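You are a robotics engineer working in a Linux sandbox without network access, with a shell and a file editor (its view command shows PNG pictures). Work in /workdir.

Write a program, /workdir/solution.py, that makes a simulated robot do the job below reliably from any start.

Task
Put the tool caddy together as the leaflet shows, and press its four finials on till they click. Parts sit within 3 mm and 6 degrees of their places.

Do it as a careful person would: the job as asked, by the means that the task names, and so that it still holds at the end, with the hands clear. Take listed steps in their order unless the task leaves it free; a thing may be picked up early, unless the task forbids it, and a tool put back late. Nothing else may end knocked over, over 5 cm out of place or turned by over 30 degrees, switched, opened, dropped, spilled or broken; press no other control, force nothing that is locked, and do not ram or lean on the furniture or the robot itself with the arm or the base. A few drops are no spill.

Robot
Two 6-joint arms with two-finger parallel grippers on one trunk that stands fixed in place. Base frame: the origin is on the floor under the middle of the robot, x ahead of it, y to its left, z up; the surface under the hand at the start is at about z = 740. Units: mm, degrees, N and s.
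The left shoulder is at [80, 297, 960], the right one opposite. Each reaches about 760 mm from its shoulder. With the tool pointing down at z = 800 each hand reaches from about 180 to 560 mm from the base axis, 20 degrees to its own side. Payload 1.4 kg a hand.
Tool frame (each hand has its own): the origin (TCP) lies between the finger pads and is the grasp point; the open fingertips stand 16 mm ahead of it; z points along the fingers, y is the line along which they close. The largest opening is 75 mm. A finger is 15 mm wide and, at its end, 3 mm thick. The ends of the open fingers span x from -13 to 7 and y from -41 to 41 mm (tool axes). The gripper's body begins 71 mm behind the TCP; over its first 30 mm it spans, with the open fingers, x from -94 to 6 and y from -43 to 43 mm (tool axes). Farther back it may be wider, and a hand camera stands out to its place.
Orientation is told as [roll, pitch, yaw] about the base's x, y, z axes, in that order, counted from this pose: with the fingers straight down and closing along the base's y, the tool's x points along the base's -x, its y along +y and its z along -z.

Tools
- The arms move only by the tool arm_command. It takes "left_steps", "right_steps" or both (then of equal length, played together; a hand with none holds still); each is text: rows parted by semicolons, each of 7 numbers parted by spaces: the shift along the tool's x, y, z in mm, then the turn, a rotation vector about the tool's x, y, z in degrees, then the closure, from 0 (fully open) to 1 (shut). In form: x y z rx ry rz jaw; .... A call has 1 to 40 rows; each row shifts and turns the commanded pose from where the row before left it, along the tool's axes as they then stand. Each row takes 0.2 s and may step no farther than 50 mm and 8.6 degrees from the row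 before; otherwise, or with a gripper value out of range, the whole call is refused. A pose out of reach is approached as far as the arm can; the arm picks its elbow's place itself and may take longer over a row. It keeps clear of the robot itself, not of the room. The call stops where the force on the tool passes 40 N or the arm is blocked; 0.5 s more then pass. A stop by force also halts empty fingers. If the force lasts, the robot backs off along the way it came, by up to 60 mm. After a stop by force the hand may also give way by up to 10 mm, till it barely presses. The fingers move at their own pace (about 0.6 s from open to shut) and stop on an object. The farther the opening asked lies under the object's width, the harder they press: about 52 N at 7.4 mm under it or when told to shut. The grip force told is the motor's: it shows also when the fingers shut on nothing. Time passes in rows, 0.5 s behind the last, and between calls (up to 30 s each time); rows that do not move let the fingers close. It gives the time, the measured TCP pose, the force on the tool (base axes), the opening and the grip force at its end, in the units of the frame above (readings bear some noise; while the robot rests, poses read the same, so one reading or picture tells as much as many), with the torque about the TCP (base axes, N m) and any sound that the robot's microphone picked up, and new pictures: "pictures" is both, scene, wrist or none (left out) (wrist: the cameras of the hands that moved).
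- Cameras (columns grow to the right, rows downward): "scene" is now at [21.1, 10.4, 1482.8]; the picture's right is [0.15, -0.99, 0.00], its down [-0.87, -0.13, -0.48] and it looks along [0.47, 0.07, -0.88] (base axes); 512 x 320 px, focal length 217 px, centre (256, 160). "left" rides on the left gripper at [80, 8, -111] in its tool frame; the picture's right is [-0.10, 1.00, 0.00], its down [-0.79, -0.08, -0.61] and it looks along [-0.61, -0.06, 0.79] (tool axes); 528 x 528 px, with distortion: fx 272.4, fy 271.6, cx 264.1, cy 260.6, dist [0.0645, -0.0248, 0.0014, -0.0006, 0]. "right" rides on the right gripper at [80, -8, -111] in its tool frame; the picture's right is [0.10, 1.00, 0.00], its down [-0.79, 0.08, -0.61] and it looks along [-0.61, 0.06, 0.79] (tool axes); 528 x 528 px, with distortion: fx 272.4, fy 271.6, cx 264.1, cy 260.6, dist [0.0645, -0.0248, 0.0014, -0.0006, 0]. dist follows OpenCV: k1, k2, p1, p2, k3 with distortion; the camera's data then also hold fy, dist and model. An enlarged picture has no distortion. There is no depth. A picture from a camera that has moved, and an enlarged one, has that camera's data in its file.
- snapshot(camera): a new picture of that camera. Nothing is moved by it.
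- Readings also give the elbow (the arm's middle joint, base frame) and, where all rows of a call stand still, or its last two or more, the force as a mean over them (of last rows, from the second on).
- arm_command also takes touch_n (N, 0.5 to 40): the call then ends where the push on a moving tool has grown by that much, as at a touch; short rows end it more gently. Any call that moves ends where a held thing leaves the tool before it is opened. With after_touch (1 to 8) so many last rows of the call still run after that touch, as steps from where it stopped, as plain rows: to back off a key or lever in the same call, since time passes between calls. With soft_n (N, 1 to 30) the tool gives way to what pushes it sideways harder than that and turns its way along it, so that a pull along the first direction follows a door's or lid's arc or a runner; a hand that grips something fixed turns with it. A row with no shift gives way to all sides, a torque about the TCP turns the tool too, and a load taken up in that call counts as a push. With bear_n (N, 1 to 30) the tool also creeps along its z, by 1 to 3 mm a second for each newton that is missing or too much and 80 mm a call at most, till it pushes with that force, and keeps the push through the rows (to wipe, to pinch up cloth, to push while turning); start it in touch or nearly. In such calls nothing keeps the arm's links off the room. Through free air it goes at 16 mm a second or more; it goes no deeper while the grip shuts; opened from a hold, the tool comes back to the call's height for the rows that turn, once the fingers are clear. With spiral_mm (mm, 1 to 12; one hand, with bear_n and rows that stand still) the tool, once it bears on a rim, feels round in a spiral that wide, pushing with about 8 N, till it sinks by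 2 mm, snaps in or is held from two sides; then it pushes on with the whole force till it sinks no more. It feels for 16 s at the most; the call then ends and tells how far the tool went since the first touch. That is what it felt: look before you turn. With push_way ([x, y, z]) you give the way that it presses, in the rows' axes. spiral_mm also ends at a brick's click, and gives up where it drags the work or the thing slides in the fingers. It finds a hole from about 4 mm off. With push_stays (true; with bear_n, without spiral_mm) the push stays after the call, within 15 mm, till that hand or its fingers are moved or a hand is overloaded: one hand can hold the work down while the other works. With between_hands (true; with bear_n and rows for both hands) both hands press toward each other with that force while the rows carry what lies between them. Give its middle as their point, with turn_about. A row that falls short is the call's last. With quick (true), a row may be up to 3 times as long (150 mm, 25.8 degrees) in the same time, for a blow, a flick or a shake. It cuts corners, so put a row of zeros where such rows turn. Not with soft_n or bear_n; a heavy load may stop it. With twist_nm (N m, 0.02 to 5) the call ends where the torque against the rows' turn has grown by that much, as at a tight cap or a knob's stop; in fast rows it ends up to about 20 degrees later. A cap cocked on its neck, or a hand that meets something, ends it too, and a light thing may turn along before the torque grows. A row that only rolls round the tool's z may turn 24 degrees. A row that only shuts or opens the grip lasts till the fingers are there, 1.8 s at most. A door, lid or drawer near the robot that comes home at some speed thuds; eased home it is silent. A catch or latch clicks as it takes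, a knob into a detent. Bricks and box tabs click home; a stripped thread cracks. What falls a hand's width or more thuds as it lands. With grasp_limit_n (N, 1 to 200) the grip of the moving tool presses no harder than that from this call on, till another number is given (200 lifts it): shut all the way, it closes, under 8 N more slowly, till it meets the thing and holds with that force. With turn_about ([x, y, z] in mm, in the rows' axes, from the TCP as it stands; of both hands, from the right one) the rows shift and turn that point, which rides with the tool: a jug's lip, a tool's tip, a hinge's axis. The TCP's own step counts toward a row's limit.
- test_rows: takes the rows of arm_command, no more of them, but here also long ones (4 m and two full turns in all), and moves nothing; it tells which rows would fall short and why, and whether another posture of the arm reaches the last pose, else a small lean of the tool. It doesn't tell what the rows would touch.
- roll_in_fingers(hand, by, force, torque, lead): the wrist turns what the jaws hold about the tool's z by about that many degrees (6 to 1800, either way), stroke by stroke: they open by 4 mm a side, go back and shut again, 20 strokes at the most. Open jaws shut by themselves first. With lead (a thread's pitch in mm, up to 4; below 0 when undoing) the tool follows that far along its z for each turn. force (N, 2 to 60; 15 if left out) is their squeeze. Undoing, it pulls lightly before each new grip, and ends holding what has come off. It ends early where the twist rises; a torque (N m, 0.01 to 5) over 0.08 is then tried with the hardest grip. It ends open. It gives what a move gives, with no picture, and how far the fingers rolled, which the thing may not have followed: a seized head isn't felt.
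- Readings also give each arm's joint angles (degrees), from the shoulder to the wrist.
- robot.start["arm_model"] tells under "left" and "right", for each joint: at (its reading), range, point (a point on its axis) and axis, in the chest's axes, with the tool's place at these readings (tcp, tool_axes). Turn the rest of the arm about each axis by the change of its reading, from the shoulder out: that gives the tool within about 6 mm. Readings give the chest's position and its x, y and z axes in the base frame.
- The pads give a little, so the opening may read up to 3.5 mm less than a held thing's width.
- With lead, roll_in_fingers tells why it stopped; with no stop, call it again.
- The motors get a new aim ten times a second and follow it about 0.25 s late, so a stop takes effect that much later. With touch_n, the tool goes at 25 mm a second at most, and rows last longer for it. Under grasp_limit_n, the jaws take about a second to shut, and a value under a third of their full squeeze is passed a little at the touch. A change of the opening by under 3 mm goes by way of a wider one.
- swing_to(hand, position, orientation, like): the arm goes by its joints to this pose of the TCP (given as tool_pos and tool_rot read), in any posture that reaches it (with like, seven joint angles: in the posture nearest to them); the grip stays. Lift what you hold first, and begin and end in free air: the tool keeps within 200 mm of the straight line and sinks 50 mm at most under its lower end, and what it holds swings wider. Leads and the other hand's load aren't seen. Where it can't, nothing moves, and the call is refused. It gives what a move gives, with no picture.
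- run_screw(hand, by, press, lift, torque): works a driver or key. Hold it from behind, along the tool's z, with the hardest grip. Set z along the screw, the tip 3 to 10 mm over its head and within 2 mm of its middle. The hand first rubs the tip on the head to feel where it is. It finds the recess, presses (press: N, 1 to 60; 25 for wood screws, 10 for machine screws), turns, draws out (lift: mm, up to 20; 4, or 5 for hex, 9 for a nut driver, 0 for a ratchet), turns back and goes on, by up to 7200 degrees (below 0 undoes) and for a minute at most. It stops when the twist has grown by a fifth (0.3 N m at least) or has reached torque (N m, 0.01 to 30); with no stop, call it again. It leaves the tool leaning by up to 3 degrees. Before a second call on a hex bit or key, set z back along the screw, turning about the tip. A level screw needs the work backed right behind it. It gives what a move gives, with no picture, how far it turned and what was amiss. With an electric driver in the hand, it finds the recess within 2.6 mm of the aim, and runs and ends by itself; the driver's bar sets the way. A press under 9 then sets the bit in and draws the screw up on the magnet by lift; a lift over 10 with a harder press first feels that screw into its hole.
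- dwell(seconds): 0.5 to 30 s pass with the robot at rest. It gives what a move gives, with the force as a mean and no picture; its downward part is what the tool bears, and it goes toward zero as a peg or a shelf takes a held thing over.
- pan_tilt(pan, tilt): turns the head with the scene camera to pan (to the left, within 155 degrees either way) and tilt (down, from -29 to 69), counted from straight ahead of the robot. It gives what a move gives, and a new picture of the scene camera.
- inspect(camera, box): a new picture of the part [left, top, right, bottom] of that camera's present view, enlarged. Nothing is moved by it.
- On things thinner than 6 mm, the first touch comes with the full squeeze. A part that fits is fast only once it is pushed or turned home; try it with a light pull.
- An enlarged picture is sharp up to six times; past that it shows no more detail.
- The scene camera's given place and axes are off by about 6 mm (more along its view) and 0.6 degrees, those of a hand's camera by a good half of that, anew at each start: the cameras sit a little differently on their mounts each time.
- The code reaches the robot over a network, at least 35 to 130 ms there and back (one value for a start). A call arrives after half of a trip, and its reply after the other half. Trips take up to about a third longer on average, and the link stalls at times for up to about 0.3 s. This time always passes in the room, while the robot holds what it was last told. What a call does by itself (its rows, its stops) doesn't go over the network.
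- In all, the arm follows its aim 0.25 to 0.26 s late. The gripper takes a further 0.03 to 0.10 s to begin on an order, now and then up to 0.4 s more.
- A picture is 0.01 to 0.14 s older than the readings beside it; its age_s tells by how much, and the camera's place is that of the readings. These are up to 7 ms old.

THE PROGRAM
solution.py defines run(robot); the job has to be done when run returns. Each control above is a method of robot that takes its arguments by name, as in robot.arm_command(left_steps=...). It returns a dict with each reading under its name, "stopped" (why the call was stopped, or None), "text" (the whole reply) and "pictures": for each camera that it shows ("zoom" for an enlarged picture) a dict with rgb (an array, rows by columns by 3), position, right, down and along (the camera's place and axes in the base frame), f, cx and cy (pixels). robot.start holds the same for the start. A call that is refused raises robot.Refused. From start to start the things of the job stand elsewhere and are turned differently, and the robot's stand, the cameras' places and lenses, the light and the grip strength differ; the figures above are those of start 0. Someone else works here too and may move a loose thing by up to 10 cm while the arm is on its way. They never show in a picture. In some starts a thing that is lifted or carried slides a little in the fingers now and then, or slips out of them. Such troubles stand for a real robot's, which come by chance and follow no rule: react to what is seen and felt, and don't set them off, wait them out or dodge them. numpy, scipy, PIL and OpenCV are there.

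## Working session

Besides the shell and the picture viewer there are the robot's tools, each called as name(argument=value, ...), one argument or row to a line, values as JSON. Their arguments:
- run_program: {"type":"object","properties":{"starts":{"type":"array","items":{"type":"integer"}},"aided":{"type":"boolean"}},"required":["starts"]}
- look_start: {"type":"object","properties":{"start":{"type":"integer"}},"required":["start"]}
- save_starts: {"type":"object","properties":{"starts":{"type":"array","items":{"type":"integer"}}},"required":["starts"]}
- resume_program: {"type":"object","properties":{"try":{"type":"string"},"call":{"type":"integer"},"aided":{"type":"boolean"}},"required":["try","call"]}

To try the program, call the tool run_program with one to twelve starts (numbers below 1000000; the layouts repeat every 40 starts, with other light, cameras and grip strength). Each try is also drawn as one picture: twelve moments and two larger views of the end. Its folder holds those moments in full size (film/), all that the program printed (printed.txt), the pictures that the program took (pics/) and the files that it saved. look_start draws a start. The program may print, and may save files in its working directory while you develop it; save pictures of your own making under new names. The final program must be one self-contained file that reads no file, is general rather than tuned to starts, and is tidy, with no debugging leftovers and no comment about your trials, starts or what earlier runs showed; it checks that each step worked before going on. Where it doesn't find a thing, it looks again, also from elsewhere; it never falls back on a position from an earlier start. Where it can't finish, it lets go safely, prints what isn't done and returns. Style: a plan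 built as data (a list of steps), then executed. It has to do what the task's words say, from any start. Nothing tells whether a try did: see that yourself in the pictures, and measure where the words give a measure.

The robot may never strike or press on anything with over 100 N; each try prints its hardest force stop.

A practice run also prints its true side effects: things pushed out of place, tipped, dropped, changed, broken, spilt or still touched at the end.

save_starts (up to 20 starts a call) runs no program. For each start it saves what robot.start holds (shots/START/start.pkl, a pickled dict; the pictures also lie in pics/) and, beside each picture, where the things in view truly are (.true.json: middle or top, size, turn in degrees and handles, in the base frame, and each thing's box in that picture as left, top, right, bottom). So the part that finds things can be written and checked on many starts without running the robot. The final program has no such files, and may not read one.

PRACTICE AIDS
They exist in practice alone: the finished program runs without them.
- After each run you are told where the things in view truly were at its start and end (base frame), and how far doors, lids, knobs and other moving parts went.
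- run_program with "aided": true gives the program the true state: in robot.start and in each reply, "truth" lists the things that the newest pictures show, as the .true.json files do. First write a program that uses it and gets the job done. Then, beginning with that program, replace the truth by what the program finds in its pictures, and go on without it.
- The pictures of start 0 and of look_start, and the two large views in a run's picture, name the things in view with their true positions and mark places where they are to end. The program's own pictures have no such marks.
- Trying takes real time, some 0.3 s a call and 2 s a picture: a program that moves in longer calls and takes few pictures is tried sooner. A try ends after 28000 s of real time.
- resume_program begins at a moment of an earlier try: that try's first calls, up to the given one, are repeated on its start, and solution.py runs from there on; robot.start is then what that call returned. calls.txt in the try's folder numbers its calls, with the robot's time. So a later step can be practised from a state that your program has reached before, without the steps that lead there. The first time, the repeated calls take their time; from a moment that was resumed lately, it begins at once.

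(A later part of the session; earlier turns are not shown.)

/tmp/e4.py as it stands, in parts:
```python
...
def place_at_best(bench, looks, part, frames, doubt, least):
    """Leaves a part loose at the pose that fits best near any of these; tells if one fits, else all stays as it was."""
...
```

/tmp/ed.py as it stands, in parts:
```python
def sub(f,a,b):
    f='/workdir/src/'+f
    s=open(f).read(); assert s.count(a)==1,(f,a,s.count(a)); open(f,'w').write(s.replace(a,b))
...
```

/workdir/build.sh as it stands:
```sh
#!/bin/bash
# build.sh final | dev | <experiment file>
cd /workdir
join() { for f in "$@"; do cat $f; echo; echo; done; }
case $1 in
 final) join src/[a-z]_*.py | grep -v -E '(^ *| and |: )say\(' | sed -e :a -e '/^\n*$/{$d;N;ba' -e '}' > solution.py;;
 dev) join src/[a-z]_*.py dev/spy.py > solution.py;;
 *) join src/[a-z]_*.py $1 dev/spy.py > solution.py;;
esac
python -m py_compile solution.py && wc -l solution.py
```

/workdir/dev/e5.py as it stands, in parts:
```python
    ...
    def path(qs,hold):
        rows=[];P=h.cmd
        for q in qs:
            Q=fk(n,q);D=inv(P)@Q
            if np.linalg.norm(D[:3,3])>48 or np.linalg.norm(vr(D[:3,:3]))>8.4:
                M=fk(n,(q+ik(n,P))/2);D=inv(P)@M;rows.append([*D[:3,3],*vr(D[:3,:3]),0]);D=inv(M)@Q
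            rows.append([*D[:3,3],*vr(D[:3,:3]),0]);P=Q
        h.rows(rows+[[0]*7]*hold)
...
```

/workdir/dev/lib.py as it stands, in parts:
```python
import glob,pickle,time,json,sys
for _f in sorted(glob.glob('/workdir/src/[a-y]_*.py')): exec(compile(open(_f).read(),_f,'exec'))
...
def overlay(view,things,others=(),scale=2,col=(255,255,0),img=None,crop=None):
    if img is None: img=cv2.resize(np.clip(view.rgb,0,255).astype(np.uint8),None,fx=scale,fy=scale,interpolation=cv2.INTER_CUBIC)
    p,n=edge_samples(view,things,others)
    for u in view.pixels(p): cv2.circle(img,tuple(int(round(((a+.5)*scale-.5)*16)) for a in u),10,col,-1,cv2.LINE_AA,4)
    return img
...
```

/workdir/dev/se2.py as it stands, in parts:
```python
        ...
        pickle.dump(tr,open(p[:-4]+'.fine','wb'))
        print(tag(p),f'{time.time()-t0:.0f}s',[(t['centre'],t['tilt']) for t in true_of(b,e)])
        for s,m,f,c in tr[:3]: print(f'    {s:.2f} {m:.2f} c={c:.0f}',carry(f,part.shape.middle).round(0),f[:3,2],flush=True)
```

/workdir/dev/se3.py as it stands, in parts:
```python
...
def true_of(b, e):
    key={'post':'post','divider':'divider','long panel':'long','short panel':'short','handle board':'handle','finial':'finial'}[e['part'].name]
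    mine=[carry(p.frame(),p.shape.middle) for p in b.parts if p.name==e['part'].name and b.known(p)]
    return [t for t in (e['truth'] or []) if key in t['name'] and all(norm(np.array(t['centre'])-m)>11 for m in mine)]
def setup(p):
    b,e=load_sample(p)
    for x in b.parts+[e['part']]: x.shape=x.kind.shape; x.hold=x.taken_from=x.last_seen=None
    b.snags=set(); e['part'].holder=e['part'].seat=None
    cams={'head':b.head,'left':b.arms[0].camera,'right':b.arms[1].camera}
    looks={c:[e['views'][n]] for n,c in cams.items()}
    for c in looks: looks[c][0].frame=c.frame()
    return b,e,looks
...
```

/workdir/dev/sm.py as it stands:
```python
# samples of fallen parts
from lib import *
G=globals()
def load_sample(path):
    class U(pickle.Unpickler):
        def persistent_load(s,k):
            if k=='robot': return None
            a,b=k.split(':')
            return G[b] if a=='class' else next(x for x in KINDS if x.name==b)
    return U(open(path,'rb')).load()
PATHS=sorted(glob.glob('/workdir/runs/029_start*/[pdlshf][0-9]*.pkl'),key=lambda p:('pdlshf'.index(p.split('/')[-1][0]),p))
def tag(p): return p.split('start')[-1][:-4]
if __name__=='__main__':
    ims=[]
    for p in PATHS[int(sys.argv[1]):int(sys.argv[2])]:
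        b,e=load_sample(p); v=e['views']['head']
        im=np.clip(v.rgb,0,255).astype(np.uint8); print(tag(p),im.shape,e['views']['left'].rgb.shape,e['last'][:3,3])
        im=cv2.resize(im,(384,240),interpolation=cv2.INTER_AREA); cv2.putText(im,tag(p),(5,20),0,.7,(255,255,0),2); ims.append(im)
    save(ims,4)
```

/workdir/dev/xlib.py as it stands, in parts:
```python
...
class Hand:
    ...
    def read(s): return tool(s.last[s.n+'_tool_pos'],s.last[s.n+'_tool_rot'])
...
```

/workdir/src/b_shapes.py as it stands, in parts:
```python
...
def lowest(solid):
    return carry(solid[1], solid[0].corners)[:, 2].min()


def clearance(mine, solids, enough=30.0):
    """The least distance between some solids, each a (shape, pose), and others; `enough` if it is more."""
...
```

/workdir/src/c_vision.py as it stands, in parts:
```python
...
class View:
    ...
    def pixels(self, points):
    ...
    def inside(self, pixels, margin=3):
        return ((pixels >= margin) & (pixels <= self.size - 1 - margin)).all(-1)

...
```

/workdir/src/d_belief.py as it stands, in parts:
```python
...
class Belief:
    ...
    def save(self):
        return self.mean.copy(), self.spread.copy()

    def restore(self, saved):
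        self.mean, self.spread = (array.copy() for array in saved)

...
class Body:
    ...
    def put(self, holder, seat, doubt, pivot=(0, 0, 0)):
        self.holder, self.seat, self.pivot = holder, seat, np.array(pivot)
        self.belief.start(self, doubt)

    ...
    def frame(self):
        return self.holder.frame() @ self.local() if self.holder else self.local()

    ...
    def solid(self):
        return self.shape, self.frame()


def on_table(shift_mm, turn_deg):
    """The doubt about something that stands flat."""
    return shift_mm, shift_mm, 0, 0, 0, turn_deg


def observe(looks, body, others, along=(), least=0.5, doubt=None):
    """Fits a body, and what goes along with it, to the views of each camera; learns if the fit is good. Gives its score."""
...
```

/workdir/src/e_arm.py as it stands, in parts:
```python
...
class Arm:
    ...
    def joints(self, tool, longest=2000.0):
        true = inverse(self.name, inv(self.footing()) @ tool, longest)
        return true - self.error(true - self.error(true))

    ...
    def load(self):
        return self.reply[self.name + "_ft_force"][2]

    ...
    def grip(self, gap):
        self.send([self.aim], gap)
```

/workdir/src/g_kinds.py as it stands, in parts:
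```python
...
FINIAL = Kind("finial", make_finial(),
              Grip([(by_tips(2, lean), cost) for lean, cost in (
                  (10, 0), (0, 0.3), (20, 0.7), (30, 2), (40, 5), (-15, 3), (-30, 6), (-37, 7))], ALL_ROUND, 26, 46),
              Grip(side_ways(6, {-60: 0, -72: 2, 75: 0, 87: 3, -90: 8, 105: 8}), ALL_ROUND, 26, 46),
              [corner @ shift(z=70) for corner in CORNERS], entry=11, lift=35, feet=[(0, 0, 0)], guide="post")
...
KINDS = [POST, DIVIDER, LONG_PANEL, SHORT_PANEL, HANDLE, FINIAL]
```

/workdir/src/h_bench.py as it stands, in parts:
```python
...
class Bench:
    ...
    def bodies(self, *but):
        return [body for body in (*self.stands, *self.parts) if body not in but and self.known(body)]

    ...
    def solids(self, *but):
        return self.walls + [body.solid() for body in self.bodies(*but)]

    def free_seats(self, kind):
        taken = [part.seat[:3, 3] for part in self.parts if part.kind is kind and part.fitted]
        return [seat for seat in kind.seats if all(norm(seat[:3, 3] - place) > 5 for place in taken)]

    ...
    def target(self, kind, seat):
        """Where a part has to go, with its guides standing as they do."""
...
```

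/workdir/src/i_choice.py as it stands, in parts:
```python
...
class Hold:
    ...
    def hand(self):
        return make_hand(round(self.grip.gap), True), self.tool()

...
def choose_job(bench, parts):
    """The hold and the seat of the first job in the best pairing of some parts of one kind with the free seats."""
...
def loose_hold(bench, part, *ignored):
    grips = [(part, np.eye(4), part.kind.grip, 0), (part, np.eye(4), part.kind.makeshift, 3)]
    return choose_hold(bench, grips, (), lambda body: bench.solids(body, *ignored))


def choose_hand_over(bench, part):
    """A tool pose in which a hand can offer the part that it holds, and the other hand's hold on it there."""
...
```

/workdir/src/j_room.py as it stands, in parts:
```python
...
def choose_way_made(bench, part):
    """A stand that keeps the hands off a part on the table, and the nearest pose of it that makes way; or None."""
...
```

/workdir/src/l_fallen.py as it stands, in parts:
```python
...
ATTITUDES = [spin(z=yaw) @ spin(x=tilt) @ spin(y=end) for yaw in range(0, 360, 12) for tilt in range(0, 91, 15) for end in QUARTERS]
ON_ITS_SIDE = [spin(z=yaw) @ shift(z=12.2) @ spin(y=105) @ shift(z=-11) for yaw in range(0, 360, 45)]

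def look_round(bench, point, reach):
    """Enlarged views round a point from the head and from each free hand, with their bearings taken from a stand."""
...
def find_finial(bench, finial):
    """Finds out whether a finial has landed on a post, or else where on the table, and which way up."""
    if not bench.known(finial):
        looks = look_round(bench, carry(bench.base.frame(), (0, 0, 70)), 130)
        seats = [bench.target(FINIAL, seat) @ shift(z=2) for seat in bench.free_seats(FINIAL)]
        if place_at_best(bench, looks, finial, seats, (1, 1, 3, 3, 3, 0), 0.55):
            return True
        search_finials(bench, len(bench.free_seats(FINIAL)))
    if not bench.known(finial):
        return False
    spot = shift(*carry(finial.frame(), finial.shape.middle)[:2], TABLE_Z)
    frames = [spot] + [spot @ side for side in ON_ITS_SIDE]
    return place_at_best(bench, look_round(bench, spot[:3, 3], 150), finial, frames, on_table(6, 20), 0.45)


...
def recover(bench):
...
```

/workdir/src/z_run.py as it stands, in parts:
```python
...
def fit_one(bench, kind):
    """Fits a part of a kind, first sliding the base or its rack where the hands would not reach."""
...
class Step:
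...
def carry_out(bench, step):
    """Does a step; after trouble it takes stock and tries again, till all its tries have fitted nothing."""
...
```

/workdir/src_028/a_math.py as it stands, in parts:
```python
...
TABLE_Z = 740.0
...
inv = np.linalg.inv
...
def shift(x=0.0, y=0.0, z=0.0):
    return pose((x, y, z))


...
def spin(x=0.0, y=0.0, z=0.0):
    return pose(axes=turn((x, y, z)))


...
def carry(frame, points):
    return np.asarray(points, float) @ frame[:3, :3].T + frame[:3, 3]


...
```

```bash
cd /workdir/dev; cat > pl.py <<'EOF'
from se3 import *
def say(*a): print('   ',*a)
lib.say=say
for p in [p for p in PATHS if os.path.exists(p[:-4]+'.pose') and (len(sys.argv)<2 or tag(p) in sys.argv[1:])]:
    b,e,looks=setup(p); part=e['part']; b.parts.append(part); b.shaken=False
    part.put(None,pickle.load(open(p[:-4]+'.pose','rb')),[0.3]*6,part.shape.middle)
    t0=time.time()
    print(tag(p),carry(part.frame(),part.shape.middle),part.frame()[:3,2],'low',lowest(part.solid())-740,'base',b.base.frame()[:2,3])
    hold,_=choose_job(b,[part]); print('  job',round(hold.score,1))
    if hold.score<0:
        w=choose_way_made(b,part); print('  way made',w and (w[0].name,w[1][:2,3]-w[0].frame()[:2,3]),f'{time.time()-t0:.0f}s')
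        if w: w[0].seat=w[1]
        hold=loose_hold(b,part)
    if hold is None: print('  NO HOLD'); continue
    print('  hold',round(hold.score,1),hold.arm.name,hold.grip is part.kind.grip,hold.way,hold.tool()[:3,3],hold.tool()[:3,2],'clear',round(clearance([hold.hand()],b.solids(part)),1),f'{time.time()-t0:.0f}s')
    tool=hold.grip.ways[hold.way][0]; part.hold=hold; part.put(hold.arm,inv(tool),[0]*6)
    hold.arm.q=hold.arm.joints(shift(z=100)@hold.arm.frame())
    if hold.grip is part.kind.makeshift:
        try:
            offer,h2=choose_hand_over(b,part)
        except Trouble as t: print('  ',t); continue
        hold.arm.q=hold.arm.joints(offer)
        print('  over',round(h2.score,1),h2.way,offer[:3,3],offer[:3,2],hold.arm.q,'taker',h2.tool()[:3,2],h2.arm.joints(h2.tool()),f'{time.time()-t0:.0f}s')
        part.hold=h2; part.put(h2.arm,inv(h2.grip.ways[h2.way][0]),[0]*6)
    h3,seat=choose_job(b,[part]); print('  then job',round(h3.score,1),h3.arm.name,seat[:3,3],flush=True)
EOF
sed -i 's/^import glob,pickle,time,json,sys/import glob,pickle,time,json,sys,os/' lib.py
(python se3.py 0 0/d1 11/d1 11/d2 12/d2 9/d2 9/l1 11/l1 12/l1 13/l1 14/l2 14/s1 17/h1 > /tmp/se_a.txt 2>&1;  python se3.py 1 0/d1 11/d1 11/d2 12/d2 9/d2 9/l1 11/l1 12/l1 13/l1 14/l2 14/s1 17/h1 > /tmp/se_b.txt 2>&1) &
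timeout 550 python pl.py
```

```text
0/p1 [439.77  -3.5  767.63] [0.95 0.3  0.01] low 16.246371148760886 base [405.27  78.56]
  job -40.7
  way made None 0s
  hold 3.8 right False 0 [421.03  -9.3  775.45] [ 0.01 -0.01 -1.  ] clear 3.1 0s
  over 26.9 0 [326.91  62.5  858.57] [ 0.14  0.81 -0.57] [ 46.65  19.91 126.05 -18.17  61.83 -25.81] taker [-0.06 -0.34 -0.94] [ 18.91  16.17 113.71  50.72  68.1  100.27] 1s
  then job 12.1 left [83. 53.  0.]
0/p2r [ 409.9  -279.44  795.39] [ 0. -0.  1.] low 7.912498510133901 base [405.29  77.88]
  job 12.5
  hold 12.5 right True 5 [ 409.   -279.27  821.84] [ 0.25 -0.05 -0.97] clear 30.0 0s
  then job 12.0 right [-83.  53.   0.]
1/p2 [266.23  88.29 804.05] [ 0. -0.  1.] low 16.56581192117858 base [360.53  84.54]
  job 12.3
  hold 12.3 right True 5 [265.84  87.38 830.5 ] [ 0.12  0.23 -0.97] clear 30.0 0s
  then job 12.0 right [83. 53.  0.]
1/p4 [440.02  80.08 803.94] [ 0. -0.  1.] low 16.478727223731426 base [341.34 106.12]
  job 12.2
  hold 12.2 left True 10 [439.11  80.42 830.4 ] [ 0.24 -0.09 -0.97] clear 30.0 0s
  then job 12.1 left [-83. -53.   0.]
5/p3 [467.76 184.95 752.09] [ 0.43 -0.9   0.01] low 0.8228613475156408 base [331.95 149.75]
  job -50.0
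  way made None 0s
  hold 7.0 left False 21 [459.28 202.64 759.93] [ 0.01 -0.01 -1.  ] clear 6.6 0s
  over 23.5 2 [ 427.26 -152.48  930.45] [ 0.34 -0.94 -0.  ] [ 43.46  40.22 112.01 -62.59  62.09  -0.27] taker [ 0.47  0.17 -0.87] [21.42  7.55 99.2  41.15 89.78 -0.54] 1s
  then job 10.5 right [-83.  53.   0.]
7/p4 [492.32  13.53 751.57] [ 0.19 -0.98  0.  ] low 0.5116854534990125 base [357.76  35.91]
  job -50.0
  way made ('base', array([-30.,   0.])) 0s
  hold 9.1 left False 15 [488.16  34.75 759.26] [ 0.05 -0.25 -0.97] clear 18.8 0s
  over 27.5 15 [427.46 -65.57 892.33] [ 0.17 -0.98 -0.09] [ 29.54  39.62 118.71 -58.77  38.1   -3.99] taker [ 0.2   0.37 -0.91] [22.38 26.19 84.69 49.75 74.27 15.62] 1s
  then job 11.2 right [-83. -53.   0.]
1/d1r [358.53 388.01 776.97] [-0.  0.  1.] low 5.980423882772698 base [341.03 106.17]
  job 12.4
  hold 12.4 left True 0 [359.77 401.98 790.05] [ 0.02  0.21 -0.98] clear 9.9 0s
  then job 12.0 left [-28.   0.  -7.]
0/l1r [468.99 341.57 783.8 ] [ 0.65 -0.11  0.75] low 15.22672219453159 base [405.44  78.66]
  job -16.1
  way made None 0s
  hold -0.9 left False 28 [470.09 402.39 792.14] [ 0.74 -0.14 -0.66] clear -1.5 0s
  over 29.1 0 [482.2  -48.   874.45] [ 0.32 -0.88 -0.34] [ 22.74  47.38 100.25 -26.43  44.43  70.69] taker [ 0.08  0.39 -0.92] [22.6  31.19 87.54 45.83 69.68  1.95] 1s
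  then job 12.0 right [ 0. 53.  0.]
19/h1 [305.33  74.77 842.46] [0. 0. 1.] low 41.39581694883532 base [303.44  76.7 ]
  job 10.4
  hold 10.4 left True 4 [305.5   74.89 897.46] [ 0.08 -0.19 -0.98] clear 30.0 0s
  then job 10.0 left [0. 0. 0.]
```

```bash
cd /workdir/dev; cat > fi.py <<'EOF'
from se3 import *
ims=[]
for p in [p for p in PATHS if tag(p).split('/')[1][0]=='f']:
    b,e,looks=setup(p); part=e['part']; b.parts.append(part)
    tr=true_of(b,e)
    print(tag(p),'last',e['last'][:3,3],[(t['name'],t['centre'],t.get('tilt')) for t in tr], 'seats',[b.target(FINIAL,s)[:3,3] for s in b.free_seats(FINIAL)])
    t0=time.time()
    seats=[b.target(FINIAL,seat)@shift(z=2) for seat in b.free_seats(FINIAL)]
    ok=place_at_best(b,looks,part,seats,(1,1,3,3,3,0),0.55)
    print('   on dowel',ok,ok and (part.frame()[:3,3],round(observe(looks,part,b.arms+b.bodies(part)),2)),f'{time.time()-t0:.0f}s')
    if not ok:
      for t in tr:
        spot=shift(t['centre'][0]+3,t['centre'][1]-3,TABLE_Z)
        sv=b.belief.save()
        sc=[]
        for fr in [spot]+[spot@s for s in ON_ITS_SIDE]:
            part.put(None,fr,[0]*6,part.shape.middle); sv=b.belief.save()
            sc.append(observe(looks,part,b.arms+b.bodies(part),least=0.1,doubt=on_table(6,20))); b.belief.restore(sv)
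        ok=place_at_best(b,looks,part,[spot]+[spot@s for s in ON_ITS_SIDE],on_table(6,20),0.45)
        print('   ',t['centre'],t.get('tilt'),np.array(sc),ok and (carry(part.frame(),part.shape.middle),part.frame()[:3,2]),flush=True)
        for c,(v,) in looks.items():
            v.frame=c.frame(); px=v.pixels(np.array(t['centre'],float))
            if v.inside(px,30):
                im=overlay(v,[part.solid()] if ok else [(part.shape,spot)],[],scale=4); x,y=(px*4).astype(int); ims.append(cv2.resize(im[max(y-110,0):y+110,max(x-110,0):x+110],(220,220)))
save(ims,6)
EOF
timeout 560 python fi.py
```

```text
17/f1 last [435.5   64.44 881.58] [('turned finial', [287.0, -227.0, 751.0], 99)] seats [array([289.8 , -17.52, 826.  ]), array([434.52,  64.81, 826.  ]), array([381.82, 156.86, 826.  ]), array([237.47,  74.71, 826.  ])]
   on dowel False False 2s
    [287.0, -227.0, 751.0] 99 [0. 0. 0. 0. 0. 0. 0. 0. 0.] False
17/f2 last [433.46  67.   880.75] [('turned finial', [393.0, 88.0, 767.0], 99), ('turned finial', [287.0, -227.0, 751.0], 99)] seats [array([289.85, -17.65, 826.  ]), array([434.56,  64.71, 826.  ]), array([381.85, 156.75, 826.  ]), array([237.5 ,  74.57, 826.  ])]
   on dowel False False 2s
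    [393.0, 88.0, 767.0] 99 [0.36 0.32 0.3  0.34 0.34 0.68 0.27 0.23 0.39] (array([385.78,  62.19, 751.93]), array([-0.84, -0.48, -0.26]))
    [287.0, -227.0, 751.0] 99 [0. 0. 0. 0. 0. 0. 0. 0. 0.] False
17/f3 last [238.49  75.62 882.05] [('turned finial', [393.0, 88.0, 767.0], 99), ('turned finial', [287.0, -227.0, 751.0], 99), ('turned finial', [133.0, -569.0, 13.0], 0)] seats [array([289.66, -17.61, 826.  ]), array([434.4 ,  64.68, 826.  ]), array([381.73, 156.74, 826.  ]), array([237.35,  74.63, 826.  ])]
   on dowel False False 3s
    [393.0, 88.0, 767.0] 99 [0.26 0.1  0.16 0.26 0.25 0.17 0.09 0.16 0.22] False
    [287.0, -227.0, 751.0] 99 [0.65 0.52 0.52 0.   0.65 0.4  0.53 0.   0.  ] (array([ 286.97, -229.24,  752.02]), array([0., 0., 1.]))
    [133.0, -569.0, 13.0] 0 [0. 0. 0. 0. 0. 0. 0. 0. 0.] False
19/f1 last [388.41  23.64 884.8 ] [('turned finial', [501.0, -172.0, 753.0], 0), ('turned finial', [247.0, -231.0, 753.0], 0), ('turned finial', [296.0, -134.0, 753.0], 0), ('turned finial', [388.0, 24.0, 840.0], 0)] seats [array([387.32,  24.6 , 826.  ]), array([315.42, 174.7 , 826.  ]), array([220.01, 129.01, 826.  ]), array([291.7 , -21.05, 826.  ])]
   on dowel True (array([387.34,  24.64, 827.83]), 0.78) 3s
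19/f2 last [387.47  23.53 881.86] [('turned finial', [378.0, -70.0, 751.0], 99), ('turned finial', [247.0, -231.0, 753.0], 0), ('turned finial', [296.0, -134.0, 753.0], 0), ('turned finial', [388.0, 24.0, 840.0], 0)] seats [array([387.31,  24.73, 826.  ]), array([315.33, 174.8 , 826.  ]), array([219.95, 129.06, 826.  ]), array([291.72, -20.96, 826.  ])]
   on dowel True (array([387.48,  24.59, 827.8 ]), 0.77) 2s
19/f3 last [388.23  25.79 883.12] [('turned finial', [378.0, -70.0, 751.0], 99), ('turned finial', [247.0, -231.0, 753.0], 0), ('turned finial', [663.0, -473.0, 753.0], 0), ('turned finial', [388.0, 24.0, 840.0], 0)] seats [array([387.26,  24.87, 826.  ]), array([315.31, 174.94, 826.  ]), array([219.92, 129.22, 826.  ]), array([291.66, -20.81, 826.  ])]
   on dowel True (array([387.19,  24.85, 827.94]), 0.79) 3s
```

```bash
cd /workdir; grep SAMPLE runs/029_start*/log.txt; head -5 runs/029_start5/calls.txt; wc -l runs/029_start5/calls.txt; tail -3 runs/029_start5/calls.txt; cat runs/029_start5/printed.txt | tail -5; for s in runs/026_start*; do tail -1 $s/printed.txt; done; cat /tmp/se_a.txt /tmp/se_b.txt; cat /tmp/ed.py; cat lg.sh
```

```text
runs/029_start0/log.txt:[38] SAMPLE p1 [391.54 -18.98 816.51]
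runs/029_start0/log.txt:[65] SAMPLE p2r [ 418.06 -279.77  809.9 ]
runs/029_start0/log.txt:[189] SAMPLE d1 [420.73  50.68 803.73]
runs/029_start0/log.txt:[244] SAMPLE l1r [462.06 358.61 838.98]
runs/029_start1/log.txt:[125] SAMPLE p2 [259.93  78.12 813.67]
runs/029_start1/log.txt:[184] SAMPLE p4 [442.32 109.35 820.49]
runs/029_start1/log.txt:[211] SAMPLE d1r [377.33 393.86 813.19]
runs/029_start11/log.txt:[200] SAMPLE d1 [320.86  82.21 800.6 ]
runs/029_start11/log.txt:[228] SAMPLE d2 [355.07 126.14 793.82]
runs/029_start11/log.txt:[275] SAMPLE l1 [377.09  68.01 878.53]
runs/029_start12/log.txt:[234] SAMPLE d2 [353.97 -28.05 804.21]
runs/029_start12/log.txt:[262] SAMPLE l1 [380.06 -76.78 880.22]
runs/029_start13/log.txt:[283] SAMPLE l1 [434.53  11.82 884.06]
runs/029_start13/log.txt:[307] SAMPLE l2 [331.1   40.7  879.15]
runs/029_start13/log.txt:[335] SAMPLE s1 [405.63 106.   878.02]
runs/029_start14/log.txt:[375] SAMPLE l2 [390.06  89.99 884.8 ]
runs/029_start14/log.txt:[403] SAMPLE s1 [297.02  50.51 881.94]
runs/029_start17/log.txt:[428] SAMPLE h1 [336.27  66.72 873.98]
runs/029_start17/log.txt:[457] SAMPLE f1 [435.5   64.44 881.58]
runs/029_start17/log.txt:[485] SAMPLE f2 [433.46  67.   880.75]
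runs/029_start17/log.txt:[516] SAMPLE f3 [238.49  75.62 882.05]
runs/029_start19/log.txt:[448] SAMPLE h1 [305.28  76.15 871.9 ]
runs/029_start19/log.txt:[476] SAMPLE f1 [388.41  23.64 884.8 ]
runs/029_start19/log.txt:[504] SAMPLE f2 [387.47  23.53 881.86]
runs/029_start19/log.txt:[532] SAMPLE f3 [388.23  25.79 883.12]
runs/029_start5/log.txt:[121] SAMPLE p3 [406.6  211.68 812.45]
runs/029_start5/log.txt:[221] SAMPLE d1 [304.99 146.64 801.8 ]
runs/029_start7/log.txt:[131] SAMPLE p4 [451.96  60.56 815.17]
runs/029_start7/log.txt:[160] SAMPLE d1 [382.95  27.95 798.29]
runs/029_start7/log.txt:[189] SAMPLE d2 [331.06  44.97 799.27]
runs/029_start9/log.txt:[228] SAMPLE d2 [334.66  23.72 802.88]
runs/029_start9/log.txt:[286] SAMPLE l1 [376.18 -16.89 882.43]
runs/029_start9/log.txt:[309] SAMPLE l2 [344.2   83.16 882.51]
1 4.5 s arm_command
2 8.0 s arm_command
3 9.2 s pan_tilt
4 9.3 s inspect
5 9.4 s inspect
752 runs/029_start5/calls.txt
750 1427.8 s inspect
751 1430.1 s inspect
752 1432.4 s inspect
Trouble in the step 'slide the two long panels between the posts': the long panel does not go in.
Trouble in the step 'slide the two long panels between the posts': the long panel does not go in.
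Not done: slide the two long panels between the posts; slide the two short panels between the posts; set the handle board into the dividers; press the four finials on; put the racks back; take the hands away
Trouble in the step 'set down what is held': the long panel is not where it was.
real 3241 s, calls 752
real 2836 s, calls 743
real 2820 s, calls 744
real 2570 s, calls 663
real 6067 s, calls 1196
real 2672 s, calls 682
real 2664 s, calls 668
real 2637 s, calls 647
real 2500 s, calls 558
real 2752 s, calls 658
real 2551 s, calls 594
real 2674 s, calls 630
real 2487 s, calls 626
0/d1 22+9s [] (array([418.,  34., 770.]), array([ 0.3 , -0.88,  0.36]), 0.74)
11/d2 33+10s [([377.0, 115.0, 787.0], 0)] (array([321.,  99., 786.]), array([-0.01, -0.02,  1.  ]), 0.75)
def sub(f,a,b):
    f='/workdir/src/'+f
    s=open(f).read(); assert s.count(a)==1,(f,a,s.count(a)); open(f,'w').write(s.replace(a,b))
def between(f,a,b,new):
    f='/workdir/src/'+f
    s=open(f).read(); i=s.index(a); j=s.index(b,i) if b else len(s); open(f,'w').write(s[:i]+new+s[j:])
#!/bin/bash
# lg.sh run from to [pattern to drop]
sed -E 's/ +/ /g; s/\[ /[/g; s/ \]/]/g; s/-?0\.0*([] ])/0\1/g' runs/$1/log.txt | awk -F'[][]' -v a=$2 -v b=$3 '$2>=a && $2<=b' | grep -v -E "${4:-^$}" | cut -c1-${5:-130}cat: /tmp/se_b.txt: No such file or directory
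```

```bash
cd /workdir; python - <<'EOF'
exec(open('/tmp/ed.py').read())
sub('l_fallen.py','shift(z=12.2) @ spin(y=105) @ shift(z=-11)','shift(z=11.2) @ spin(y=99) @ shift(z=-12.5)')
sub('l_fallen.py','look_round(bench, spot[:3, 3], 150)','look_round(bench, spot[:3, 3], 70)')
EOF
cat > /tmp/x3.py <<'EOF'
import pickle, os
MOST_STOCKS, MOST_CALLS = 3, 260
FIRST = {0: 'p1', 1: 'p2', 5: 'p3', 7: 'p4', 11: 'd1', 9: 'd2', 12: 'd2', 13: 'l1', 14: 'l2', 17: 'h1', 19: 'h1'}
def run(robot):
    s = int(os.getcwd().split('start')[-1].split('_')[0])
    G = globals()
    class U(pickle.Unpickler):
        def persistent_load(self, k):
            if k == 'robot': return robot
            a, b = k.split(':')
            return G[b] if a == 'class' else next(x for x in KINDS if x.name == b)
    bench, e = U(open(f'/workdir/runs/029_start{s}/{FIRST[s]}.pkl', 'rb')).load()
    part = e['part']; bench.parts.append(part)
    for x in bench.parts: x.shape = x.kind.shape; x.hold = x.taken_from = x.last_seen = None
    part.holder = part.seat = None
    part.last_seen = part.taken_from = e['last']
    bench.snags, bench.troubled, bench.shaken = set(), True, True
    n = sum(p.fitted for p in bench.parts)
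    def until(bench, kind):
        while sum(p.fitted for p in bench.parts) <= n:
            recover(bench)
            fit_one(bench, next(filter(bench.free_seats, KINDS)))
    print(carry_out(bench, Step('recover', until, part.kind)))
EOF
./build.sh /tmp/x3.py
```

```text
2348 solution.py
```

resume_program(
  try="029_start5",
  call=121,
  aided=true,
)

```text
start 5: the program ran to its end; ended at 474 s after 110 calls; force stops 0; side effects: none; picture: runs/030_start5/film.png
truly, at the start (base frame, mm): caddy base middle [331.0, 149.0, 748.0], turned -173.0 degrees; grooved post middle [378.0, -87.0, 793.0], turned -77.0 degrees; grooved post middle [391.0, -143.0, 793.0], turned -167.0 degrees; grooved post middle [404.0, -200.0, 793.0], turned 13.0 degrees; grooved post middle [417.0, -256.0, 793.0], turned -77.0 degrees; cross divider middle [274.0, 423.0, 777.0], turned -96.0 degrees; short panel middle [357.0, 414.0, 781.0], turned -96.0 degrees; long panel middle [440.0, 405.0, 781.0], turned -96.0 degrees; cross divider middle [315.0, 418.0, 777.0], turned -96.0 degrees; short panel middle [399.0, 409.0, 781.0], turned -96.0 degrees; long panel middle [482.0, 400.0, 781.0], turned -96.0 degrees; handle board middle [524.0, 395.0, 807.0], turned -96.0 degrees; turned finial middle [384.0, 23.0, 753.0], turned 40.0 degrees; turned finial middle [481.0, 27.0, 753.0], turned -132.0 degrees; turned finial middle [456.0, -319.0, 753.0], turned 180.0 degrees; turned finial middle [311.0, -7.0, 753.0], turned -134.0 degrees
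truly, at the end (base frame, mm): caddy base middle [331.0, 122.0, 748.0], turned 157.0 degrees; grooved post middle [275.0, 202.0, 789.0], turned -113.0 degrees; grooved post middle [428.0, 139.0, 789.0], turned 158.0 degrees; grooved post middle [402.0, -199.0, 793.0], turned 13.0 degrees; grooved post middle [234.0, 105.0, 789.0], turned -23.0 degrees; cross divider middle [274.0, 423.0, 777.0], turned -96.0 degrees; short panel middle [357.0, 414.0, 781.0], turned -96.0 degrees; long panel middle [440.0, 405.0, 781.0], turned -96.0 degrees; cross divider middle [315.0, 418.0, 777.0], turned -96.0 degrees; short panel middle [399.0, 409.0, 781.0], turned -96.0 degrees; long panel middle [482.0, 400.0, 781.0], turned -96.0 degrees; handle board middle [524.0, 395.0, 807.0], turned -96.0 degrees; turned finial middle [282.0, -75.0, 753.0], turned 10.0 degrees; turned finial middle [481.0, 27.0, 753.0], turned -132.0 degrees; turned finial middle [456.0, -319.0, 753.0], turned 180.0 degrees; turned finial middle [311.0, -7.0, 753.0], turned -134.0 degrees
True
real 542 s, calls 110
```

```bash
cd /workdir; ./lg.sh 030_start5 0 200 'obs[0-9]+ [a-z+]+ (base|post rack|panel rack)|lower|settled|haul' 170 | head -90
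```

```text
[17] base [331.96 149.26 756.] -173.19
[17] panel rack [400.16 409.57 760] -96.52
[17] post rack [396.07 -171.57 760] -77.19
[17] finial [456.78 -306.67 740] 0.0
[17] finial [479.56 37.25 740] 0.0
[17] finial [383.83 31.94 740] 0.0
[17] finial [311.03 2.1 740] 0.0
[24] obs6 h+l+r post s=0.72 [1.8 1.6 -0.9] [0.1 -8.6 14.7] 1.1s
[24] obs7 h+l+r post s=0.66 [1.6 -1.9 -0.9] [-8.6 -0.1 14.7] 1.2s
[24] obs8 h+l+r post s=0.74 [-1.9 -1.6 -0.9] [-0.1 8.5 15.1] 1.2s
[24] obs9 h+l+r post s=0.78 [-1.6 1.8 -0.9] [8.5 0.2 14.9] 1.0s
[24] obs10 h+l+r post s=0.49 [8.4 0.1 -1.4] [0 -8.4 -14.7] 1.3s
[24] obs11 h+l+r post s=0.59 [0.1 -8.5 -1.4] [-8.4 0.1 -14.7] 1.3s
[24] obs12 h+l+r post s=0.67 [-8.4 -0.1 -1.4] [0.1 8.4 -14.8] 1.0s
[24] obs13 h+l+r post s=0.59 [0 8.4 -1.5] [8.4 -0.2 -15.] 1.1s
[24] obs14 h+l+r post s=0.75 [2.6 2.1 -0.5] [8.4 -18.9 1.3] 1.3s
[24] obs15 h+l+r post s=0.69 [2.1 -2.6 -0.5] [-19. -8.5 1.1] 1.0s
[24] obs16 h+l+r post s=0.60 [-2.5 -2.1 -0.2] [-8.5 18.9 1.] 1.0s
[24] obs17 h+l+r post s=0.67 [-2.2 2.5 -0.3] [18.8 8.5 1.4] 0.9s
[24] obs18 h+l+r post s=0.57 [20 -8.2 2.] [-8.3 -19.1 -1.1] 0.9s
[24] obs19 h+l+r post s=0.63 [-8.2 -20 1.9] [-19.1 8.2 -1.2] 0.9s
[24] obs20 h+l+r post s=0.51 [-20.1 8.3 1.4] [8.1 19.4 -1.4] 1.0s
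[24] obs21 h+l+r post s=0.37 [0 0 0] [0 0 0] 0.9s
[24] obs22 h+l+r post s=0.78 [-5.3 2.1 -2.1] [8.4 17. -1.4] 1.3s
[24] obs23 h+l+r post s=0.72 [2.1 5.3 -2.1] [17. -8.4 -1.6] 1.2s
[24] obs24 h+l+r post s=0.66 [5.3 -2.2 -2.1] [-8.4 -17. -1.6] 1.2s
[24] obs25 h+l+r post s=0.73 [-2.2 -5.3 -2.1] [-17. 8.4 -1.3] 1.2s
[24] obs26 h+l+r post s=0.59 [-14.9 -8.1 2.8] [-8.2 17. 1.6] 1.2s
[24] obs27 h+l+r post s=0.68 [-8.1 15. 2.8] [17. 8.2 1.5] 1.1s
[24] obs28 h+l+r post s=0.60 [15.1 8.1 2.8] [8.2 -17.1 1.4] 1.0s
[24] obs29 h+l+r post s=0.39 [0 0 0] [0 0 0] 1.1s
[24] obs30 h+l+r post s=0.79 [-6.9 -1.1 1.9] [-6.5 16.7 -3.7] 1.4s
[24] obs31 h+l+r post s=0.72 [-1.1 6.9 1.9] [16.6 6.5 -3.8] 1.4s
[24] obs32 h+l+r post s=0.66 [6.9 1. 1.9] [6.5 -16.6 -3.8] 1.4s
[24] obs33 h+l+r post s=0.74 [1. -6.8 1.9] [-16.7 -6.5 -3.4] 1.4s
[24] obs34 h+l+r post s=0.37 [0 0 0] [0 0 0] 1.2s
[24] obs35 h+l+r post s=0.68 [6.1 13.4 -1.5] [16.7 -6.7 3.7] 1.4s
[24] obs36 h+l+r post s=0.60 [13.5 -6.2 -1.6] [-6.7 -16.8 3.7] 1.4s
[24] obs37 h+l+r post s=0.42 [0 0 0] [0 0 0] 1.2s
[24] obs38 h+l+r post s=0.69 [-1.5 -1.2 2.2] [-6.4 -18.6 3.7] 1.4s
[24] obs39 h+l+r post s=0.65 [-1.2 1.5 2.1] [-18.7 6.4 3.6] 1.4s
[24] obs40 h+l+r post s=0.56 [1.7 1.1 2.6] [6.3 18.5 3.5] 1.4s
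[24] obs41 h+l+r post s=0.62 [1.1 -1.7 2.6] [18.4 -6.3 3.7] 1.4s
[24] obs42 h+l+r post s=0.36 [0 0 0] [0 0 0] 1.2s
[24] obs43 h+l+r post s=0.61 [5.9 -24.1 -0.9] [-18.9 -6.7 -3.8] 1.3s
[24] obs44 h+l+r post s=0.42 [0 0 0] [0 0 0] 0.8s
[24] obs45 h+l+r post s=0.32 [0 0 0] [0 0 0] 0.8s
[24] obs46 h+l+r post s=0.44 [0 0 0] [0 0 0] 1.2s
[24] obs47 h+l+r post s=0.41 [0 0 0] [0 0 0] 0.9s
[24] obs48 h+l+r post s=0.52 [3.2 16.5 10.6] [21.5 -4.5 -2.8] 1.0s
[24] obs49 h+l+r post s=0.59 [16.5 -3.1 10.6] [-4.6 -21.6 -2.5] 1.2s
[24] obs50 h+l+r post s=0.41 [0 0 0] [0 0 0] 0.9s
[24] obs51 h+l+r post s=0.38 [0 0 0] [0 0 0] 1.0s
[24] obs52 h+l+r post s=0.45 [0 0 0] [0 0 0] 0.8s
[24] obs53 h+l+r post s=0.35 [0 0 0] [0 0 0] 0.9s
[24] obs54 h+l+r post s=0.25 [0 0 0] [0 0 0] 1.0s
[24] obs55 h+l+r post s=0.23 [0 0 0] [0 0 0] 1.1s
[24] obs56 h+l+r post s=0.25 [0 0 0] [0 0 0] 1.1s
[24] obs57 h+l+r post s=0.24 [0 0 0] [0 0 0] 1.1s
[24] obs58 h+l+r post s=0.27 [0 0 0] [0 0 0] 1.1s
[24] obs59 h+l+r post s=0.25 [0 0 0] [0 0 0] 0.8s
[24] obs60 h+l+r post s=0.25 [0 0 0] [0 0 0] 0.9s
[24] obs61 h+l+r post s=0.26 [0 0 0] [0 0 0] 0.9s
[24] obs62 h+l+r post s=0.25 [0 0 0] [0 0 0] 0.8s
[24] obs63 h+l+r post s=0.23 [0 0 0] [0 0 0] 0.8s
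[24] obs64 h+l+r post s=0.25 [0 0 0] [0 0 0] 0.9s
[24] obs65 h+l+r post s=0.24 [0 0 0] [0 0 0] 1.1s
[24] obs66 h+l+r post s=0.27 [0 0 0] [0 0 0] 1.0s
[24] obs67 h+l+r post s=0.25 [0 0 0] [0 0 0] 1.0s
[24] obs68 h+l+r post s=0.25 [0 0 0] [0 0 0] 1.0s
[24] obs69 h+l+r post s=0.26 [0 0 0] [0 0 0] 0.9s
[24] obs70 h+l+r post s=0.25 [0 0 0] [0 0 0] 1.0s
[24] obs71 h+l+r post s=0.28 [0 0 0] [0 0 0] 0.9s
[24] obs72 h+l+r post s=0.22 [0 0 0] [0 0 0] 0.8s
[24] obs73 h+l+r post s=0.25 [0 0 0] [0 0 0] 0.9s
[24] obs74 h+l+r post s=0.23 [0 0 0] [0 0 0] 1.0s
[24] obs75 h+l+r post s=0.23 [0 0 0] [0 0 0] 1.2s
[24] obs76 h+l+r post s=0.21 [0 0 0] [0 0 0] 1.2s
[24] obs77 h+l+r post s=0.24 [0 0 0] [0 0 0] 1.2s
[24] obs78 h+l+r post s=0.22 [0 0 0] [0 0 0] 1.0s
[24] obs79 h+l+r post s=0.20 [0 0 0] [0 0 0] 1.1s
[24] obs80 h+l+r post s=0.23 [0 0 0] [0 0 0] 1.1s
[24] obs81 h+l+r post s=0.24 [0 0 0] [0 0 0] 1.1s
[24] obs82 h+l+r post s=0.21 [0 0 0] [0 0 0] 1.2s
[24] obs83 h+l+r post s=0.20 [0 0 0] [0 0 0] 1.2s
[24] obs84 h+l+r post s=0.19 [0 0 0] [0 0 0] 1.1s
[24] obs85 h+l+r post s=0.20 [0 0 0] [0 0 0] 1.1s
[24] obs86 h+l+r post s=0.79 [0 0 0] [0 0 0] 1.2s
[24] obs87 h+l+r post s=0.73 [0 0 -0.1] [0 0 -0.2] 1.2s
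[24] obs88 h+l+r post s=0.67 [0 -0.1 -0.1] [0 0 -0.2] 1.2s
```

View /workdir/runs/030_start5/film.png

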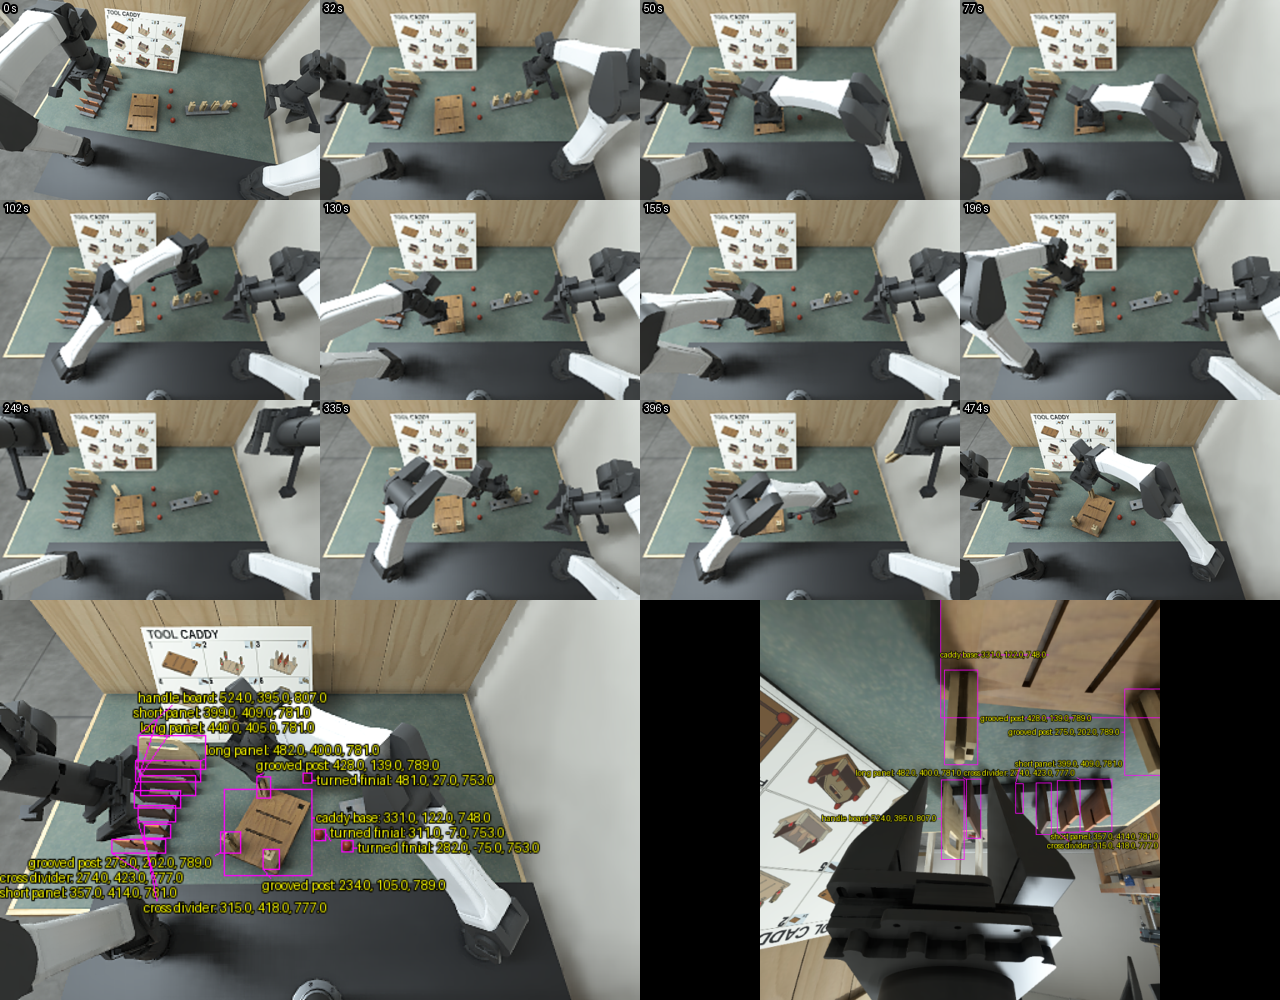

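```bash
cd /workdir; ./lg.sh 030_start5 24 200 'obs[0-9]+ [a-z+]+ (base|post rack|panel rack)|h\+l\+r|lower|settled|haul' 170 | head -70; cat /tmp/se_a.txt /tmp/se_b.txt
```

```text
[24] FOUND post [466.73 229.37 757.24] [0.81 0.57 -0.15]
[24] TAKE UP post 9.0 left False 22 [450.13 217.77 768.06] [0.1 0.06 -0.99]
[27] obs94 l post s=0.85 [0 0.9 0.7] [-0.2 -0.2 -0.2] 0.4s
[30] obs95 l post s=0.80 [0.2 0.3 0.1] [-0.1 0 -0.1] 0.4s
[30] pre-grasp 0 [-0.08 -0.62 -1.5]
[31] down [0.48 1.04 0.68] [0.1 -0.22 0.13]
[33] opening 21.0
[36] obs96 l post s=0.72 [0 1.9 1.1] [0.3 0.5 0.1] 0.4s
[36] obs97 l post s=0.72 [0 1.9 1.] [0.4 0.5 0.1] 0.7s
[36] HAND OVER 27.35 17 [379.89 -142. 853.7] [0 -0.94 -0.33] [42.8 41.15 106.61 -31. 44.57 -20.38]
[39] obs98 l post s=0.65 [0 -0.1 0.3] [-0.1 0 0] 0.4s
[39] obs99 l post s=0.66 [-0.1 -0.6 0.8] [-0.3 0.1 0] 0.6s
[41] obs100 r post s=0.68 [0.6 -1.3 -0.7] [-0.1 0.3 0.2] 0.4s
[44] obs101 r post s=0.65 [-1.5 -1.1 -1.1] [0.2 0.2 -0.2] 0.4s
[44] pre-grasp 0 [-0.23 1.39 -0.64]
[45] down [1.18 -0.48 -0.04] [0.12 0.03 0.13]
[47] opening 20.8
[49] slide? base now [5.51 10 10 10 10] best [10 10 10 10 10] 10.64 16.3
[52] obs102 l finial s=0.84 [0.2 -8.7 1.4] [-0.2 -0.2 0] 0.5s
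[55] obs103 l finial s=0.83 [0.6 -0.4 1.] [-0.1 -0.1 0] 0.3s
[55] pre-grasp 0 [-1.62 1.01 -1.19]
[56] down [2.16 -0.83 -0.02] [-0.08 0.17 -0.03]
[58] opening 24.6
[62] obs104 l finial s=0.82 [1. 0 1.8] [0 0 0] 0.2s
[62] obs105 l finial s=0.82 [0.9 0 1.9] [0 0 0] 0.3s
[70] obs106 l finial s=0.89 [2.7 1.4 1.6] [-0.2 -0.1 0] 0.3s
[70] SLIDE base [331.53 149.02] -> [331.58 119.14] -30 left base 12.62
[75] pre-grasp 0 [0.07 0.59 1.12]
[76] down [1.38 -0.84 0.03] [0.06 0.38 -0.17]
[78] opening 48.5
[90] slid [1.09 -0.79 0] 0.4
[90] JOB post 10.52 right [372.75 -301.13 1091.8] [0 1. 60] lean 30 [-83. -53. 0]
[95] obs113 r+l post s=0.73 [0.3 -1.3 -0.7] [-0.3 -0.3 0] 0.7s
[95] obs114 r+l post s=0.73 [0.3 -1.3 -0.8] [-0.2 -0.3 0] 1.2s
[95] feet 2 [0.91 0.35 62.] held [-0.01 -0.94 -0.69 -0.27 -0.24 0]
[100] obs117 r+l post s=0.69 [-0.1 0 -0.1] [0.3 0.1 -0.1] 0.8s
[100] obs118 r+l post s=0.69 [-0.1 0 -0.2] [0.4 0.1 -0.1] 1.8s
[100] feet 2 [-0.8 0.02 22.57] held [-0.03 -1.21 -0.81 0.01 -0.18 -0.07]
[103] push 10 [0.1 4.25 1.95 4.46 0.68 0.13] [-0.3, 0.5, 9.6] [-0.09, 0.06, 0.03] ['t:467.1']
[103] pushed [0.4 0.55 -1.04] 20.8
[104] eased [-2.59 -0.59 1.83]
[110] obs121 r+l post s=0.79 [0.1 -0.1 0.1] [0 -0.1 0] 0.5s
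[110] slack [0.08 -0.06 0.12 -0.06 -0.08 0.01]
0/d1 22+9s [] (array([418.,  34., 770.]), array([ 0.3 , -0.88,  0.36]), 0.74)
11/d2 33+10s [([377.0, 115.0, 787.0], 0)] (array([321.,  99., 786.]), array([-0.01, -0.02,  1.  ]), 0.75)
9/d2 30+13s [] (array([324.,  29., 786.]), array([0., 0., 1.]), 0.74)
12/l1 28+8s [] (array([ 410., -180.,  742.]), array([-0.01, -1.  ,  0.  ]), 0.86)
14/l2 25+8s [] (array([385.,  41., 813.]), array([-0.25, -0.97,  0.01]), 0.82)
14/s1 22+7s [([68.0, 181.0, 49.0], 90)] (array([356.,  49., 812.]), array([ 0.25,  0.97, -0.01]), 0.67)
11/d1 27+12s [] (array([320.,  98., 786.]), array([0.01, 0.01, 1.  ]), 0.7)
12/d2 28+10s [] (array([348., -36., 787.]), array([0., 0., 1.]), 0.76)
11/l1 27+9s [] (array([390.,  79., 763.]), array([-0.88, -0.48,  0.01]), 0.77)
13/l1 25+9s [] (array([394.,  16., 812.]), array([ 0.9 , -0.43,  0.  ]), 0.75)
9/l1 27+10s [] (array([409., -87., 754.]), array([-0.04, -0.92,  0.39]), 0.72)
17/h1 34+17s [] (array([307., 121., 828.]), array([-0.52,  0.86, -0.  ]), 0.65)
```

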